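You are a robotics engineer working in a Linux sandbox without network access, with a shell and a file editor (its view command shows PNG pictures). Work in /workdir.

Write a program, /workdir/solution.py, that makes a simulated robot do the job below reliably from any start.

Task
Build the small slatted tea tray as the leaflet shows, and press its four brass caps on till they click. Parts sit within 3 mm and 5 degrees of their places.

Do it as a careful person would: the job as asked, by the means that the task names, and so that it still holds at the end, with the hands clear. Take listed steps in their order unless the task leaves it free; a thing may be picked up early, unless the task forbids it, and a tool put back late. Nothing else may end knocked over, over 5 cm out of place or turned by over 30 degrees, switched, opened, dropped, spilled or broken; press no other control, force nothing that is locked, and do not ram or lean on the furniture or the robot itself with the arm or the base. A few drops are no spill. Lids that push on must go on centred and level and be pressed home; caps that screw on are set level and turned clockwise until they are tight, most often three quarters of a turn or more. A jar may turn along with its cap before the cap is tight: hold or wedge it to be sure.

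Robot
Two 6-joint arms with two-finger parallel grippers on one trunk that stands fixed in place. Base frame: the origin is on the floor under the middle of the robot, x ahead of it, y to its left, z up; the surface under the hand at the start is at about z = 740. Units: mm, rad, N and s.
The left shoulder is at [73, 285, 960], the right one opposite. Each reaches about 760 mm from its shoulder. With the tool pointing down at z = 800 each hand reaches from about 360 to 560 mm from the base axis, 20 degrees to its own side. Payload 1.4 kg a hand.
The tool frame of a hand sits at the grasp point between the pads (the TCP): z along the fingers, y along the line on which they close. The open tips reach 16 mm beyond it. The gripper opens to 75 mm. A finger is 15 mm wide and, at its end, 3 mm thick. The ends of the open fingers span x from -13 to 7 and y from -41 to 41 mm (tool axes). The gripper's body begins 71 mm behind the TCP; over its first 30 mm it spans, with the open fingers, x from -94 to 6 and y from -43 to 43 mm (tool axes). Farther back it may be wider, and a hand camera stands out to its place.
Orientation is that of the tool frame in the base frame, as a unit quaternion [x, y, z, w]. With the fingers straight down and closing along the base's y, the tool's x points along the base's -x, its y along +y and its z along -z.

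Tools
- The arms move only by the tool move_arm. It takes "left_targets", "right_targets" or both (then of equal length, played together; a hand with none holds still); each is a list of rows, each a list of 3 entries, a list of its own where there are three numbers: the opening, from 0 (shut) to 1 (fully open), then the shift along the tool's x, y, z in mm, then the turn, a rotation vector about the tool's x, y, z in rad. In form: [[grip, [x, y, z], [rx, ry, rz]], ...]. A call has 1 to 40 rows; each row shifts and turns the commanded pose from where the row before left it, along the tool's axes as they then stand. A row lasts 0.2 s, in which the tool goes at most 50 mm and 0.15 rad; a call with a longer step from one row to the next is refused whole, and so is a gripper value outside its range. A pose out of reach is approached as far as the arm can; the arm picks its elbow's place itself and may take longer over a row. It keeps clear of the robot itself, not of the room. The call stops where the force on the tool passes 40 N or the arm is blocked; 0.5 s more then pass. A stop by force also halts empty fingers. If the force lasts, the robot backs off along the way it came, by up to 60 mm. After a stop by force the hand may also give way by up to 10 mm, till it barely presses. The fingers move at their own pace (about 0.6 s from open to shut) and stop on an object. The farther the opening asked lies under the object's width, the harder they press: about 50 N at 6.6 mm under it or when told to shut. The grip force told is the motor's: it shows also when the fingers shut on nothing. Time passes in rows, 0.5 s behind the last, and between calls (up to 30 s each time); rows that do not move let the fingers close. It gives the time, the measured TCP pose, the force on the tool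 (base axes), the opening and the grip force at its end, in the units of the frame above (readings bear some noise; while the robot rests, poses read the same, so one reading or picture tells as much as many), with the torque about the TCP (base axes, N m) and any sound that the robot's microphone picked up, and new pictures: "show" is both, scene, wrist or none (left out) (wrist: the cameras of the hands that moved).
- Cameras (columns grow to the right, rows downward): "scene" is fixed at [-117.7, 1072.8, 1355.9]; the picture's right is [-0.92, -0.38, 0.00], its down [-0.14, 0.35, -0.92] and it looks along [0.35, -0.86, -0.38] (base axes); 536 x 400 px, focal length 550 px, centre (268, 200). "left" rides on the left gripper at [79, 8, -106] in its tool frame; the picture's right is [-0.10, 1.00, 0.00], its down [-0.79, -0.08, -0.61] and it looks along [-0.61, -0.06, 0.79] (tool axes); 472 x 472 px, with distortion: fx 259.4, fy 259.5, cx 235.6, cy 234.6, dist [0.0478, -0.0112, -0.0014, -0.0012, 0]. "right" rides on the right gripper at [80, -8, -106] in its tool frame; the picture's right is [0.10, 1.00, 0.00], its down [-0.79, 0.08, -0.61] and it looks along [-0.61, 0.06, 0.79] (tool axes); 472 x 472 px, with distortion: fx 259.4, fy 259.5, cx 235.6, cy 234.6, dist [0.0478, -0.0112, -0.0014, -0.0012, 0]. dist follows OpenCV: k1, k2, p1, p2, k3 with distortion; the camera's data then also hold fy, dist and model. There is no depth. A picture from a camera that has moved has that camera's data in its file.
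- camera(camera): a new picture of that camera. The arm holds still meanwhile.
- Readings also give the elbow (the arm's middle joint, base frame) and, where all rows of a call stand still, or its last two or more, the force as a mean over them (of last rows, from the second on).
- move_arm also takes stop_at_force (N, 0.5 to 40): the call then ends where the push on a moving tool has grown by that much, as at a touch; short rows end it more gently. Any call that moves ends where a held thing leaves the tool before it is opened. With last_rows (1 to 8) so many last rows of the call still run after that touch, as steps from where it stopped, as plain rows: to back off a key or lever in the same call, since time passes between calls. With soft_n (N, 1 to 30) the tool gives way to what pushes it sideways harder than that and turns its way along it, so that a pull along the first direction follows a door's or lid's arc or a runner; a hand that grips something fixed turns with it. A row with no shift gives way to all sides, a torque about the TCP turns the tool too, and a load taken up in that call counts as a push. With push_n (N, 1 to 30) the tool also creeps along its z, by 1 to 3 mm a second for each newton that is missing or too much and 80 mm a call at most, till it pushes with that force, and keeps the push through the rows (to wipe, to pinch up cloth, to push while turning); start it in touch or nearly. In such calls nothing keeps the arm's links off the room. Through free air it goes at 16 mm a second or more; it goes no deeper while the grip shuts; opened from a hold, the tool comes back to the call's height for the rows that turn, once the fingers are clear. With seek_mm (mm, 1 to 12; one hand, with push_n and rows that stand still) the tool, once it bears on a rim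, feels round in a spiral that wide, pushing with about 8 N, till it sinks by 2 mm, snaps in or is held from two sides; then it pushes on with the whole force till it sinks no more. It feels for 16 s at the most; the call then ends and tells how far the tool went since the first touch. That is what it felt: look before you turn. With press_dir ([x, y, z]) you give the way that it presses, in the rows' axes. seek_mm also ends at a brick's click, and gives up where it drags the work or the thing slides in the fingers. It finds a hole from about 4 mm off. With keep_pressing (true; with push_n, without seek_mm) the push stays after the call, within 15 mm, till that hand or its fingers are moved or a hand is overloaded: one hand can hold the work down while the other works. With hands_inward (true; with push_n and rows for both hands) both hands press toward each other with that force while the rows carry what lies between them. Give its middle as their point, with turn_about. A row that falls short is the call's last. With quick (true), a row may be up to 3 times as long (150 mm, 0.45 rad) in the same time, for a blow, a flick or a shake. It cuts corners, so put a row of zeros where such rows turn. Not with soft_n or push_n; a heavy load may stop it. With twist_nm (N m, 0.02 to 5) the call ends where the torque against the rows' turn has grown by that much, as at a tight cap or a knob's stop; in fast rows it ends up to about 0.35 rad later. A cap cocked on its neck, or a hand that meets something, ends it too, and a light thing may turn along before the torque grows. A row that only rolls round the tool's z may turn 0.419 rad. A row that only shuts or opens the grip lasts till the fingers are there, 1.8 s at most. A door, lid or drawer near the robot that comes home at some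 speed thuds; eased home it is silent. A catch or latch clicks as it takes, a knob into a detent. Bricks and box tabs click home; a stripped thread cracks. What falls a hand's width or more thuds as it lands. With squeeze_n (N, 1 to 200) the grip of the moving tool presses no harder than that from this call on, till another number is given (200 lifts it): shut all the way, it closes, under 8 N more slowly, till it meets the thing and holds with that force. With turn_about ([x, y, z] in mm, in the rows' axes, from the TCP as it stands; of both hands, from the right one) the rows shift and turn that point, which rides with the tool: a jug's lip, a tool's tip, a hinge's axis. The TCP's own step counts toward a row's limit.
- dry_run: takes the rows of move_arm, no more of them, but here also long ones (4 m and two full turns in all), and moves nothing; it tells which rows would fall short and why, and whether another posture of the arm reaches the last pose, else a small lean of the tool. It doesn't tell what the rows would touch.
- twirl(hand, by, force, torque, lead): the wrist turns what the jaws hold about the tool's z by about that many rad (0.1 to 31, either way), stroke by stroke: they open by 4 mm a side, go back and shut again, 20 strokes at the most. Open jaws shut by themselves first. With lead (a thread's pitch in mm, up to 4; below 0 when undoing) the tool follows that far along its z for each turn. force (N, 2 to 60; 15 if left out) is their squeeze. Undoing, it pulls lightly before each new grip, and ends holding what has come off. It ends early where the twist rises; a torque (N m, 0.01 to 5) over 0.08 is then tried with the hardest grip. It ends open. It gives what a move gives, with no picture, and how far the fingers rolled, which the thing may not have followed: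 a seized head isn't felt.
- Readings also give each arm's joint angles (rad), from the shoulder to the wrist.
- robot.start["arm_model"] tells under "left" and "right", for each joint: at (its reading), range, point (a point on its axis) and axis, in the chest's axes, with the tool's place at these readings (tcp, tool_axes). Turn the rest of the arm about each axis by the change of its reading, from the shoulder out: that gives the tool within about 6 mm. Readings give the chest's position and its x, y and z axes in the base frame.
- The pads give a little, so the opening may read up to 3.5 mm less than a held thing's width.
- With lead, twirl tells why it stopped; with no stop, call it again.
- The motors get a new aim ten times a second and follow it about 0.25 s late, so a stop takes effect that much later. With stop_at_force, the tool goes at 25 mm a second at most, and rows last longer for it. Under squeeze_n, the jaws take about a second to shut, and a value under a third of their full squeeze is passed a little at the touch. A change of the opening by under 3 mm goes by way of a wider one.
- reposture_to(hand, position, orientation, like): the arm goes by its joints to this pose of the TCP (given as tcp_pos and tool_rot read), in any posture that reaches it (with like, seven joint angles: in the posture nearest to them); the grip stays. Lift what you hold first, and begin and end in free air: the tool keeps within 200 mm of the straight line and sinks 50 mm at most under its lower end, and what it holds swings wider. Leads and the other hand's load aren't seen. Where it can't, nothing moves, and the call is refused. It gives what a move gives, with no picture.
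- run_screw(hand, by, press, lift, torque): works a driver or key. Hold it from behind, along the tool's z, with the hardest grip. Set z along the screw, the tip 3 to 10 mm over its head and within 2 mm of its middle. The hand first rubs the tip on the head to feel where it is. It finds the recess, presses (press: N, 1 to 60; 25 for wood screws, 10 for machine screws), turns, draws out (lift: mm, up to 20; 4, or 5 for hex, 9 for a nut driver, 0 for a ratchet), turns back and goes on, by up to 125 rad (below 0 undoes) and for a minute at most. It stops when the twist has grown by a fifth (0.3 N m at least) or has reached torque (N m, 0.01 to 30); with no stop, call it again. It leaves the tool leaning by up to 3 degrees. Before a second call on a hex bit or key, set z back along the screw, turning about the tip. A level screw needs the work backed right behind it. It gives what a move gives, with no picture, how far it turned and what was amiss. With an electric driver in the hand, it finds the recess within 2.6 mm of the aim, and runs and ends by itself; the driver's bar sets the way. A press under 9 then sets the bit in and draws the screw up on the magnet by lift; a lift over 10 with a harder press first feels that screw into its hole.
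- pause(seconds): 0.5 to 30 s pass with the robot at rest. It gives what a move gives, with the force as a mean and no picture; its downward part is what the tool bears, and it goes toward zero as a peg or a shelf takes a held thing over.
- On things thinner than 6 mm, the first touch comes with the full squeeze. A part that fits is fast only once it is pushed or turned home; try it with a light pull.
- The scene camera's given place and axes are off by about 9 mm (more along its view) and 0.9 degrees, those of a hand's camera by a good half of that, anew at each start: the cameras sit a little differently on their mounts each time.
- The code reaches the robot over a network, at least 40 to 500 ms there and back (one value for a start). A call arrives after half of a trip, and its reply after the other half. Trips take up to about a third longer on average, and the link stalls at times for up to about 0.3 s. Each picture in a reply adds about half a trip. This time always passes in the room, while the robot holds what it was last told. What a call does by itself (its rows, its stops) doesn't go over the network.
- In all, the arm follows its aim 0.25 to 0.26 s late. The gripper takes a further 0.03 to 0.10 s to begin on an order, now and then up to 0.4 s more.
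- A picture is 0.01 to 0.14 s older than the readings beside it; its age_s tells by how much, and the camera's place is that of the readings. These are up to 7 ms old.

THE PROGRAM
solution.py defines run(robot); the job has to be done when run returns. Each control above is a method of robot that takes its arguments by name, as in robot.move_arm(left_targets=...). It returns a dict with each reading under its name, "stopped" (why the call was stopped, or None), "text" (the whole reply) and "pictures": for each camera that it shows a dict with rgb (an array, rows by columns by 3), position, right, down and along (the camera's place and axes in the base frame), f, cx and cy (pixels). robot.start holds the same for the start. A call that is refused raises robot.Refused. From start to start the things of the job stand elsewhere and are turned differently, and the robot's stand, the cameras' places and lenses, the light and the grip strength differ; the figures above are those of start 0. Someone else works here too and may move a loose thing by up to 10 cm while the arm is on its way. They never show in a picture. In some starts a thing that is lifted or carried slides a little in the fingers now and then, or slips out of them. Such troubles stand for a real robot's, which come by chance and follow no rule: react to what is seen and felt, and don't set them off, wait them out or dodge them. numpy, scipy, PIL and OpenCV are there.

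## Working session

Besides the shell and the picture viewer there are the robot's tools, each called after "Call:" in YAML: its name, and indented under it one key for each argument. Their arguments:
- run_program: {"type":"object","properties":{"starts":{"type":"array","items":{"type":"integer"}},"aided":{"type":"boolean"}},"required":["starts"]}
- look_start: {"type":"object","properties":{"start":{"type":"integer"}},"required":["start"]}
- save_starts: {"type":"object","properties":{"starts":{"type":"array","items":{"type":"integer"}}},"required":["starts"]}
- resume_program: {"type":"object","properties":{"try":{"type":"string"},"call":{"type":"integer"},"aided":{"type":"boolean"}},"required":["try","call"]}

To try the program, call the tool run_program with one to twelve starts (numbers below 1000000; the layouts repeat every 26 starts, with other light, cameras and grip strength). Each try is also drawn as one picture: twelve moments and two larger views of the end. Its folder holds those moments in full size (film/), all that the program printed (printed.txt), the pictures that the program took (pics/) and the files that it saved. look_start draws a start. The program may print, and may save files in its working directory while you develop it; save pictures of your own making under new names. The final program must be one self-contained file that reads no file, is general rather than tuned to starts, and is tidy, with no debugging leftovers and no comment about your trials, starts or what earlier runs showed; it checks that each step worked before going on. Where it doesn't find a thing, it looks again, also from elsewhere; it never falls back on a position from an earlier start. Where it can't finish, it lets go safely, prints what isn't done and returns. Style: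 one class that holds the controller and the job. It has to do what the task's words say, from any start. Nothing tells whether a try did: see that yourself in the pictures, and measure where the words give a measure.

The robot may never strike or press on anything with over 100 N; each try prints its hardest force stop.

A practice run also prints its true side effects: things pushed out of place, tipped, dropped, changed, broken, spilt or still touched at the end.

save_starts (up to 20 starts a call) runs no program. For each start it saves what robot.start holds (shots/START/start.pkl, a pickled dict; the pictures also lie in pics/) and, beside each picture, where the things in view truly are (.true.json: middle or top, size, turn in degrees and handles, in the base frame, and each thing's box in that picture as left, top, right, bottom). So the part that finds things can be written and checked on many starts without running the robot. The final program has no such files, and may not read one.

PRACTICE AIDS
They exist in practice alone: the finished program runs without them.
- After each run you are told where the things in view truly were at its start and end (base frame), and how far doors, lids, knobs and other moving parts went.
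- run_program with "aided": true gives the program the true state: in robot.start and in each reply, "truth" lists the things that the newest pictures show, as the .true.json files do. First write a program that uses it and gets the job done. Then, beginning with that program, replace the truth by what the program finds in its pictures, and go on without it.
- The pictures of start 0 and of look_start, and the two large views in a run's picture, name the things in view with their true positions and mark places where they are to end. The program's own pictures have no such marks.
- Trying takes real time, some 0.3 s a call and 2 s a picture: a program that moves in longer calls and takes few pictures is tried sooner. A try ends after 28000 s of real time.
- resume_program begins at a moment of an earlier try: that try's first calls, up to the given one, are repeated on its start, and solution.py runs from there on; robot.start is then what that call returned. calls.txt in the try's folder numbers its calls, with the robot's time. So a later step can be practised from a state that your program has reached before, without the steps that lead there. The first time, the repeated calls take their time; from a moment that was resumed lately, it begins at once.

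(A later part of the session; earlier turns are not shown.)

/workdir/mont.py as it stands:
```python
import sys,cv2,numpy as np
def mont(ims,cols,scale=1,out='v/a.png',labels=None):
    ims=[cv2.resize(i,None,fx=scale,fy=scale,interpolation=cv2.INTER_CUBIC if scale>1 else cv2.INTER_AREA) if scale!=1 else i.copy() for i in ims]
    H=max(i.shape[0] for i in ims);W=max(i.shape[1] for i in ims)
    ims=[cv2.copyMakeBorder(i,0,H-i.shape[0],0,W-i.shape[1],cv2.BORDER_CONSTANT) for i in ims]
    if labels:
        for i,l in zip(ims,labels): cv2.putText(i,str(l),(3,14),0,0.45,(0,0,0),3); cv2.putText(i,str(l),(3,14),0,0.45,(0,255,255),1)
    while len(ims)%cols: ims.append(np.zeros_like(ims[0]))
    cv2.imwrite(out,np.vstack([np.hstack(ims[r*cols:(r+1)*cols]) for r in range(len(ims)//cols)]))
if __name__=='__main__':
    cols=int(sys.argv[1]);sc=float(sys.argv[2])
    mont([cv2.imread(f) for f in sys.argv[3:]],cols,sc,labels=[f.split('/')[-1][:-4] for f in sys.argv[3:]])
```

View /workdir/v/a.png

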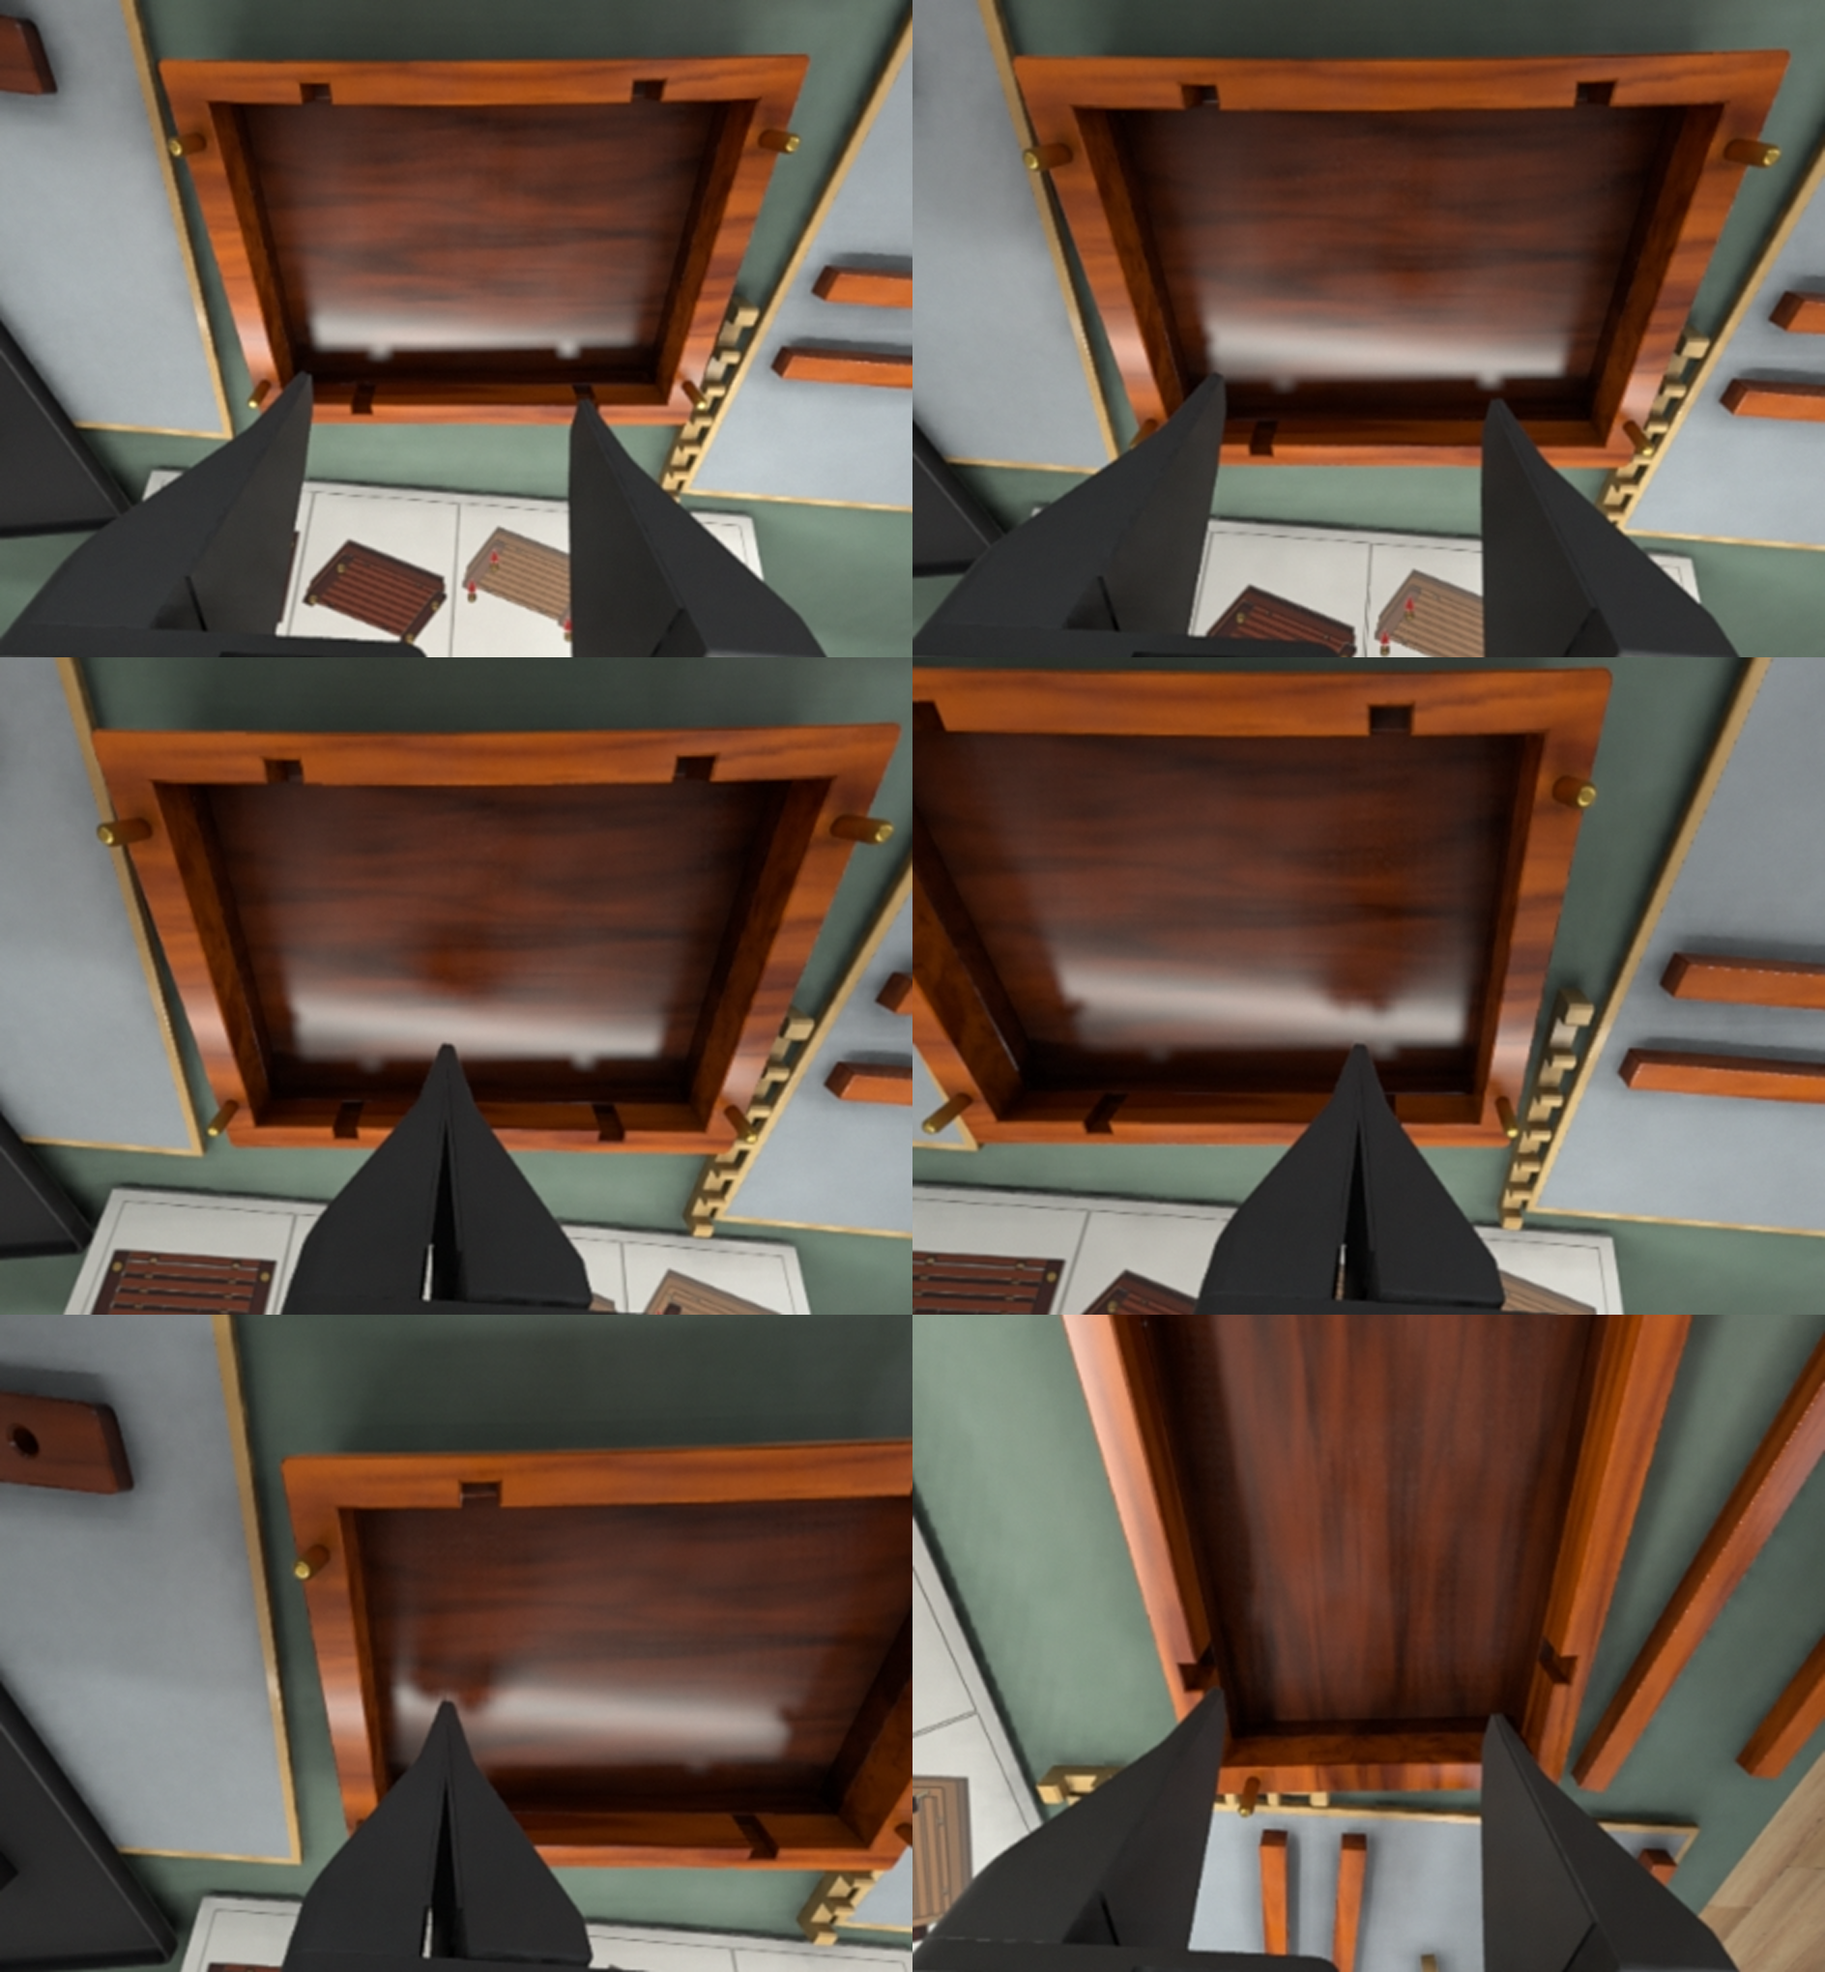

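View /workdir/v/b.png

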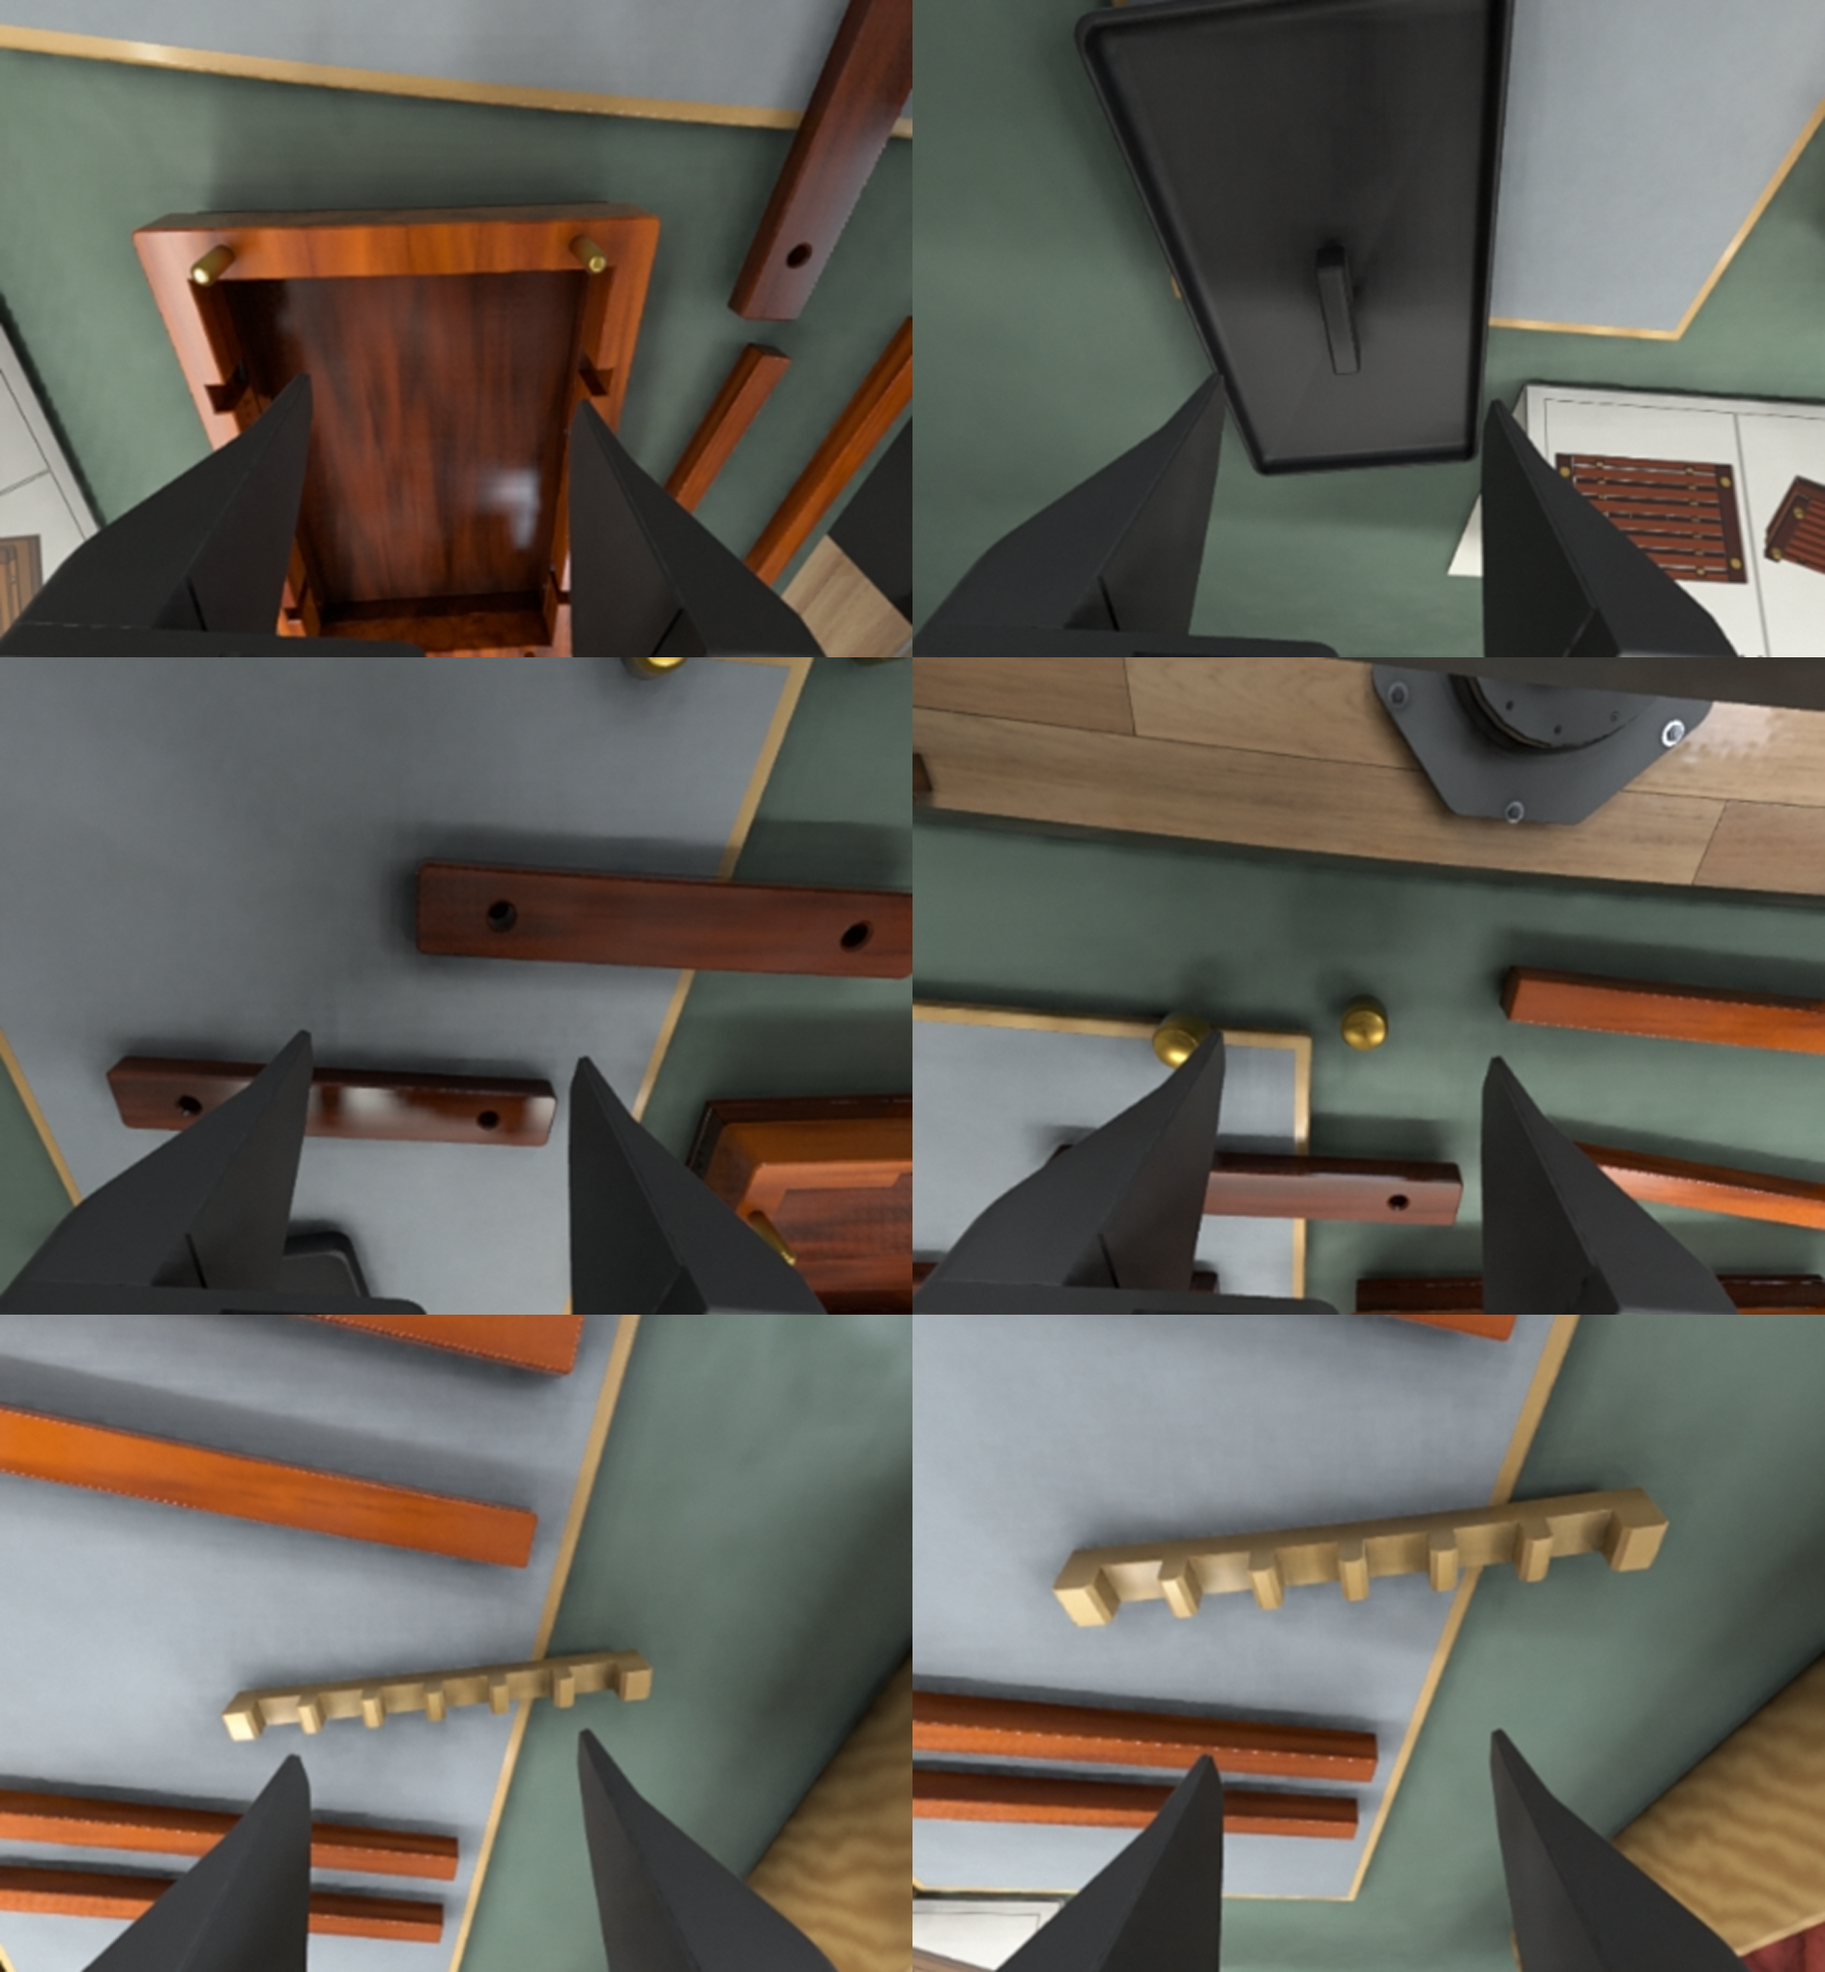

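```bash
cd /workdir; cat > kin.py <<'E'
import numpy as np, cv2
from scipy.spatial.transform import Rotation as Rot
J=[0,1,3,4,5,6]
def rotv(v): return cv2.Rodrigues(np.asarray(v,float))[0]
def logr(R): return Rot.from_matrix(R).as_rotvec()
def pose(R=None,p=(0,0,0)):
    T=np.eye(4)
    if R is not None: T[:3,:3]=R
    T[:3,3]=p; return T
def inv(T): return pose(T[:3,:3].T,-T[:3,:3].T@T[:3,3])
def tw(v): return pose(rotv(v[3:]),v[:3])
def untw(T): return np.r_[T[:3,3],logr(T[:3,:3])]
def ap(T,P): return np.asarray(P)@T[:3,:3].T+T[:3,3]
class Arm:
    def __init__(s,st,h):
        m=st['arm_model'][h]; c=np.array(st['chest position'])
        s.at=np.array(m['at'])[J]; s.rng=np.array(m['range'])[J]; s.pt=np.array(m['point'])[J]+c
        s.ax=np.array(m['axis'])[J]; s.ax/=np.linalg.norm(s.ax,axis=1)[:,None]
        u,_,vt=np.linalg.svd(np.array(m['tool_axes']).T)
        s.T0=pose(u@vt,np.array(m['tcp'])+c)
    def fk(s,q,jac=False):
        T=np.eye(4);A=[];P=[]
        for a,p,d in zip(s.ax,s.pt,q-s.at):
            A.append(T[:3,:3]@a);P.append(ap(T,p))
            R=rotv(a*d);T=T@pose(R,p-R@p)
        T=T@s.T0
        if not jac: return T
        A=np.array(A);P=np.array(P)
        return T,np.vstack([np.cross(A,T[:3,3]-P).T,A.T]),P
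    def ik(s,T,q,it=30):
        q=q.copy();W=np.array([1,1,1,200,200,200.])
        for i in range(it):
            F,Jm,_=s.fk(q,True)
            e=np.r_[T[:3,3]-F[:3,3],logr(T[:3,:3]@F[:3,:3].T)]*W
            if np.abs(e).max()<1e-3: break
            A=Jm*W[:,None]
            d=np.linalg.solve(A.T@A+np.eye(6)*4,A.T@e)
            q=np.clip(q+d*min(1,0.4/np.abs(d).max()),s.rng[:,0],s.rng[:,1])
        return q,np.abs(e).max()
def readT(r,h): return pose(Rot.from_quat(r[h+'_tool_rot']).as_matrix(),r[h+'_tcp_pos'])
def readq(r,h): return np.array(r[h+'_joint angles'])[J]
def camT(p):
    u,_,vt=np.linalg.svd(np.array([p['right'],p['down'],p['along']]).T)
    return pose(u@vt,p['position'])
E
python3 - <<'E'
import pickle,numpy as np
from kin import *
np.set_printoptions(precision=4,suppress=True,linewidth=160)
st=pickle.load(open('shots/0/start.pkl','rb'));log=pickle.load(open('runs/005_start0/log.pkl','rb'))
for h in('left','right'):
    A=Arm(st,h)
    T,Jm,P=A.fk(np.array([0,0,np.pi/2,np.pi/2,np.pi/2,0]),True);print(T,P,Jm[3:].T,sep='\n')
A=Arm(st,'right')
for r in log[1:22]:
    d=untw(inv(A.fk(readq(r,'right')))@readT(r,'right'))
    q,_=A.ik(readT(r,'right'),readq(r,'right'))
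    s=''
    if 'right' in r['pictures']: s=untw(inv(readT(r,'right'))@camT(r['pictures']['right']))
    print(d[:3].round(2),np.degrees(d[3:]).round(2),(q-readq(r,'right'))*1000//.1/10,s)
print(log[10]['truth'][0] if isinstance(log[10]['truth'],list) else log[10]['truth'])
E
```

```text
[[  -1.       -0.0001   -0.0001  281.0268]
 [  -0.0001    1.       -0.0001  300.0169]
 [   0.0001   -0.0001   -1.     1043.6058]
 [   0.        0.        0.        1.    ]]
[[  60.      300.      919.    ]
 [  80.0384  299.9614  959.9   ]
 [  80.0407  299.9743 1223.8794]
 [ 324.9956  299.9623 1283.8289]
 [ 364.5427  300.0309 1209.9201]
 [ 325.0542  299.9949 1174.6109]]
[[ 0.      0.     -1.    ]
 [-0.      1.      0.    ]
 [-0.      1.     -0.    ]
 [-0.      1.     -0.    ]
 [ 1.      0.0001 -0.0001]
 [ 0.0001  0.      1.    ]]
[[  -1.       -0.       -0.0001  280.9653]
 [  -0.        1.       -0.     -300.0137]
 [   0.0001   -0.       -1.     1043.6126]
 [   0.        0.        0.        1.    ]]
[[  60.     -300.      919.    ]
 [  79.9642 -299.9629  959.9   ]
 [  79.9955 -299.9403 1223.8613]
 [ 325.0167 -299.9673 1283.866 ]
 [ 364.4738 -300.0241 1209.8996]
 [ 324.9741 -299.9762 1174.5561]]
[[ 0.      0.      1.    ]
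 [-0.      1.      0.    ]
 [-0.      1.     -0.    ]
 [-0.      1.     -0.    ]
 [-1.     -0.      0.0001]
 [-0.0001  0.     -1.    ]]
[ 0.49  0.09 -0.07] [0.07 0.01 0.04] [ 1.  -0.9  1.6  0.   1.4  1.7] [  78.621    -7.0431 -106.6948   -0.535    -0.4822    1.4136]
[0.59 0.21 0.03] [-0.    0.1   0.06] [ 0.4  0.7  0.   1.  -0.1  1.9] [  79.0857   -6.7012 -106.1631   -0.5355   -0.4824    1.4142]
[-0.36 -0.34  0.17] [ 0.05  0.01 -0.06] [-0.7 -0.2 -1.5  1.7  0.1 -1.2] [  79.1138   -6.839  -106.1143   -0.5346   -0.4845    1.4161]
[-0.46  0.21  0.12] [-0.05 -0.13  0.02] [ 0.1  0.2  0.1 -2.8 -0.6  0. ] [  78.6149   -6.5971 -106.2972   -0.5335   -0.482     1.4151]
[ 0.33 -0.34 -0.17] [-0.01  0.11 -0.03] [-0.9 -0.7  0.3  2.1 -1.1 -0.5] [  79.1371   -6.9861 -105.7469   -0.5338   -0.4843    1.4157]
[-0.24  0.11 -0.15] [ 0.05 -0.04  0.01] [ 0.8 -0.7  0.3 -0.3  1.7  0.2] [  78.8756   -6.8118 -105.9957   -0.5349   -0.482     1.4165]
[-0.55  0.07 -0.48] [-0.01 -0.15  0.05] [ 0.2 -1.6  0.1 -1.2  0.8  0.4] 
[-0.42  0.1  -0.11] [-0.02 -0.11 -0.06] [ 0.  -0.2 -0.6 -1.3  0.5 -1. ] [  79.1236   -6.4814 -106.7394   -0.5334   -0.4836    1.4153]
[-0.41  0.16 -0.51] [-0.02 -0.11  0.05] [ 0.  -0.7 -1.4  0.   0.5  0.9] [  79.0143   -6.8421 -106.636    -0.5336   -0.4827    1.4147]
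[-0.32  0.63 -0.23] [-0.02 -0.07 -0.  ] [ 0.9  2.1 -5.2  1.8  0.   0.8] [  79.1731   -6.9231 -106.6406   -0.5345   -0.4844    1.4144]
[0.24 0.05 0.22] [ 0.    0.07 -0.  ] [ 0.1  0.3  0.3  0.3 -0.5  0. ] [  79.1913   -6.5962 -106.6435   -0.534    -0.4839    1.4137]
[-0.07  0.01 -0.24] [0.   0.   0.06] [-0.2  0.1 -1.2  1.   0.   1. ] [  79.0073   -6.8562 -106.6052   -0.5344   -0.4836    1.4145]
[ 0.22 -0.39 -0.04] [ 0.09  0.07 -0.06] [-0.2  0.4 -0.9  2.1  0.7 -1.2] [  78.9435   -6.5334 -106.663    -0.5349   -0.484     1.4157]
[0.47 0.25 0.12] [-0.02  0.05  0.01] [ 0.6 -0.7  1.7 -0.5 -0.7  0.8] [  78.9997   -7.0171 -106.6809   -0.5336   -0.4835    1.4127]
[0.29 0.25 0.2 ] [-0.03  0.14 -0.08] [ 0.4  0.2  0.7  0.6  1.8 -1. ] [  78.5169   -8.2741 -106.5882   -0.5342   -0.4848    1.4151]
[-0.08  0.03 -0.16] [-0.07 -0.05  0.01] [-0.4  0.4 -1.8  1.6 -1.6 -0.2] [  78.4465   -8.0549 -106.7829   -0.5324   -0.4839    1.4135]
[-0.18  0.08  0.29] [-0.03  0.05  0.05] [ 0.6  1.3 -0.9  0.3  0.5  1.6] [  78.8653   -8.1239 -106.6444   -0.5345   -0.484     1.414 ]
[-0.24  0.18 -0.19] [ 0.01 -0.01 -0.08] [ 0.5  0.6 -2.2  1.3  0.2 -0.9] [  79.2597   -6.9766 -106.8556   -0.5342   -0.4835    1.4149]
[-0.68 -0.13 -0.54] [ 0.02 -0.09 -0.  ] [-0.2 -0.6 -2.2  1.   0.1 -0.2] [  79.4134   -6.4718 -106.5697   -0.5344   -0.4843    1.4145]
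[-0.08 -0.31 -0.11] [ 0.11 -0.11 -0.06] [ 0.5 -1.7  0.9 -0.7  2.4 -0.6] [  79.1963   -6.7558 -106.8133   -0.5338   -0.482     1.4164]
[-0.25 -0.05  0.02] [-0.11  0.06  0.  ] [-1.2  2.1 -2.   1.1 -1.8 -1.1] 
{'name': 'tea tray frame', 'centre': [441.0, -103.0, 773.0], 'size': [228.0, 152.0, 66.0], 'yaw': -84.0, 'tilt': 0, 'foot_top_z': [740.0, 806.0]}
```

```bash
cd /workdir; cat > vis0.py <<'E'
import numpy as np, cv2
from kin import *
def proj(p,P):
    P=np.asarray(P,float);x=P[...,0]/P[...,2];y=P[...,1]/P[...,2]
    k1,k2,p1,p2,k3=p.get('dist',np.zeros(5));r=x*x+y*y;g=1+r*(k1+r*(k2+r*k3))
    return np.stack([p['f']*(x*g+2*p1*x*y+p2*(r+2*x*x))+p['cx'],p.get('fy',p['f'])*(y*g+p1*(r+2*y*y)+2*p2*x*y)+p['cy']],-1)
def rect(a,b,z,c=(0,0)):
    q=[(c[0]+a,c[1]+b,z),(c[0]-a,c[1]+b,z),(c[0]-a,c[1]-b,z),(c[0]+a,c[1]-b,z)]
    return [(q[i],q[(i+1)%4]) for i in range(4)]
def draw(p,T,segs,S=2,im=None,col=(0,255,0)):
    if im is None: im=cv2.resize(p['rgb'][...,::-1],None,fx=S,fy=S,interpolation=cv2.INTER_CUBIC)
    for a,b in segs:
        P=ap(T,np.linspace(a,b,12));
        if (P[:,2]<20).any(): continue
        u=(proj(p,P)+.5)*S-.5
        cv2.polylines(im,[(u*16).astype(np.int32)],False,col,1,cv2.LINE_AA,4)
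    return im
E
python3 - <<'E'
import pickle,numpy as np
from vis0 import *
from mont import mont
log=pickle.load(open('runs/005_start0/log.pkl','rb'))
F=pose(rotv([0,0,np.radians(-84)]),[441,-103,740])
segs=rect(114,76,42)+rect(100,64,42)+[((x,y,42),(x,y,66)) for x in(107,-107) for y in(50,-50)]
ims=[]
for i in (8,9,12,14,15,17):
    p=log[i]['pictures']['right']
    ims.append(draw(p,inv(camT(p))@F,segs,1)[:340])
mont(ims,3)
E
```

```text
(no output)
```

View /workdir/v/a.png

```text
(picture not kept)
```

```bash
cd /workdir
cat > fit0.py <<'E'
import numpy as np, cv2
from vis0 import *
def prep(p):
    if 'img' not in p:
        p['img']=p['rgb'].astype(np.float32)
    return p['img']
def edges(p,u,n,reach,step=0.5,along=(-1.5,0,1.5)):
    img=prep(p);s=np.arange(-reach-1,reach+1.01,step);t=np.stack([-n[:,1],n[:,0]],1)
    prof=0
    for a in along:
        g=(u[:,None]+a*t[:,None]+s[None,:,None]*n[:,None]).astype(np.float32)
        prof=prof+cv2.remap(img,g[...,0],g[...,1],cv2.INTER_CUBIC,borderMode=cv2.BORDER_REPLICATE)
    prof/=len(along)
    d=prof[:,2:]-prof[:,:-2]
    return s[1:-1],np.linalg.norm(d,axis=2),prof
def pick(s,m,sig):
    pk=(m[:,1:-1]>=m[:,2:])&(m[:,1:-1]>m[:,:-2])
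    sc=np.where(pk,m[:,1:-1]*np.exp(-.5*(s[1:-1]/sig)**2),0)
    k=sc.argmax(1)+1;i=np.arange(len(m))
    a,b,c=m[i,k-1],m[i,k],m[i,k+1]
    off=s[k]+(s[1]-s[0])*np.clip(.5*(a-c)/np.minimum(a-2*b+c,-1e-6),-1,1)
    return off,np.where(sc.max(1)>0,b,0)
def samples(segs,ns):
    P=[];D=[]
    for (a,b),n in zip(segs,ns):
        a=np.array(a,float);b=np.array(b,float);t=(np.arange(n)+.5)/n
        L=np.linalg.norm(b-a); m=min(2,L*.2)/L; t=m+t*(1-2*m)
        P.append(a+t[:,None]*(b-a));D.append(np.tile((b-a)/L,(n,1)))
    return np.vstack(P),np.vstack(D)
def normals(p,T,P,D):
    u=proj(p,ap(T,P));t=proj(p,ap(T,P+D*.1))-u;t/=np.linalg.norm(t,axis=1)[:,None]
    return u,np.stack([t[:,1],-t[:,0]],1)
E
cat > m1.py <<'E'
import pickle,numpy as np
from fit0 import *
from mont import mont
from scipy.optimize import least_squares
np.set_printoptions(precision=2,suppress=True,linewidth=160)
log=pickle.load(open('runs/005_start0/log.pkl','rb'))
F=pose(rotv([0,0,np.radians(-84)]),[441,-103,740])
def model(g):
    a,b,px,pw,pd,Lx,Ly=g
    s=rect(Lx,Ly,42)+rect(a,b,42)
    for x in(px,-px):
        for y in(1,-1):
            s+=[((x-pw,y*b,42),(x-pw,y*pd,42)),((x+pw,y*b,42),(x+pw,y*pd,42)),((x-pw,y*pd,42),(x+pw,y*pd,42))]
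    return s
g=np.array([100,64,62,5.7,70.5,114,76.]);ns=[50,36]*4+[3]*12
idx=[8,9,10,11,12,13,14,15,16,17]
pics=[log[i]['pictures']['right'] for i in idx];Ts=[]
def meas(p,T,P,D,reach,sig):
    u,n=normals(p,T,P,D);s,m,prof=edges(p,u,n,reach);off,b=pick(s,m,sig)
    dark=(prof.max(2)<70)&(prof[...,0]<1.25*prof[...,2]);mid=prof.shape[1]//2
    ok=(u>4).all(1)&(u<467).all(1)&(b>8)&~dark[:,mid-4:mid+5].any(1)
    return u+off[:,None]*n,n,ok,off
for p in pics:
    T=inv(camT(p))@F
    for k,(reach,sig) in enumerate([(16,12)]*4+[(8,5)]*4+[(3,2)]*3):
        P,D=samples(model(g)[:8],ns[:8])
        if k<4:
            im=p['rgb'].astype(np.float32);w=np.clip(((im[...,0]-im[...,1])/(im.sum(2)+30)-.02)*10,0,1)*200
            q=dict(p,img=np.dstack([w,w*0,w*0]));P,D=P[:172],D[:172]
        else:q=p
        e,n,ok,off=meas(q,T,P,D,reach,sig) if k>=4 else (None,)*4
        if k<4:
            u,n=normals(p,T,P,D);s,m,prof=edges(q,u,n,reach);off,b=pick(s,m,sig);e=u+off[:,None]*n;ok=(u>4).all(1)&(u<467).all(1)&(b>20)
        T0=inv(camT(p))@F
        f=lambda x:np.r_[((proj(p,ap(T@tw(x*[1,1,1,.01,.01,.01]),P))-e)*n).sum(1)[ok],untw(inv(T0)@T@tw(x*[1,1,1,.01,.01,.01]))*[.1,.1,.1,20,20,20]*(k<8)]
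        x=least_squares(f,np.zeros(6),loss='cauchy',f_scale=sig/3).x;T=T@tw(x*[1,1,1,.01,.01,.01])
    Ts.append(T)
for it in range(4):
    P,D=samples(model(g),ns);M=[meas(p,T,P,D,3,1.5) for p,T in zip(pics,Ts)]
    def f(x):
        P,_=samples(model(np.r_[x[:5],114,x[5]]),ns)
        return np.concatenate([((proj(p,ap(T@tw(x[6+6*i:12+6*i]*[1,1,1,.01,.01,.01]),P))-e)*n).sum(1)[ok] for i,(p,T,(e,n,ok,_)) in enumerate(zip(pics,Ts,M))])
    r=least_squares(f,np.r_[g[:5],g[6],np.zeros(6*len(Ts))],loss='cauchy',f_scale=.3);x=r.x
    g=np.r_[x[:5],114,x[5]];Ts=[T@tw(x[6+6*i:12+6*i]*[1,1,1,.01,.01,.01]) for i,T in enumerate(Ts)]
    print(g,np.median(np.abs(r.fun)))
for i,p,T in zip(idx,pics,Ts):
    X=inv(readT(log[i],'right'))@camT(p)
    d=untw(inv(readT(log[i],'right'))@F@inv(T)@inv(X));print(i,readq(log[i],'right'),d[:3],np.degrees(d[3:]))
pickle.dump((idx,Ts),open('m1.pkl','wb'))
mont([draw(p,T,model(g),1)[:300] for p,T in zip(pics,Ts)],4)
E
python3 m1.py
```

```text
[100.11  64.03  60.08   5.52  70.04 114.    75.83] 0.1575865476673912
[100.11  64.02  60.02   5.51  70.   114.    75.86] 0.158864485271823
[100.11  64.02  60.01   5.51  69.99 114.    75.86] 0.1587987869344931
[100.11  64.02  60.01   5.5   69.99 114.    75.86] 0.15641163174905726
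8 [0.43 0.8  1.   1.32 1.58 0.42] [-4.71 -3.16  3.32] [0.72 2.23 0.36]
9 [0.43 0.82 1.11 1.19 1.58 0.42] [-3.28 -3.45  3.22] [0.9  2.42 0.29]
10 [0.4  1.04 0.73 1.36 1.58 0.4 ] [-2.77 -1.08  3.9 ] [0.6  2.22 0.08]
11 [0.4  1.05 0.7  1.38 1.58 0.4 ] [-2.86 -1.22  3.86] [0.67 2.31 0.03]
12 [0.43 0.87 1.08 1.21 1.58 0.42] [-3.69 -3.84  4.04] [0.86 2.49 0.29]
13 [0.55 1.01 0.87 1.25 1.58 0.54] [-4.44 -5.02  4.67] [1.15 1.86 0.3 ]
14 [0.3  0.77 1.35 1.04 1.58 0.31] [-3.39 -0.51  2.51] [0.62 2.88 0.24]
15 [ 0.56  0.78  1.25  1.12  1.57 -1.  ] [5.27 3.17 5.01] [-1.86  1.62  0.36]
16 [ 0.67  0.94  0.99  1.2   1.57 -0.9 ] [6.24 1.69 5.13] [-1.46  1.86  0.25]
17 [ 0.43  0.68  1.49  0.99  1.58 -1.14] [2.85 3.23 4.4 ] [-2.24  1.29  0.24]
```

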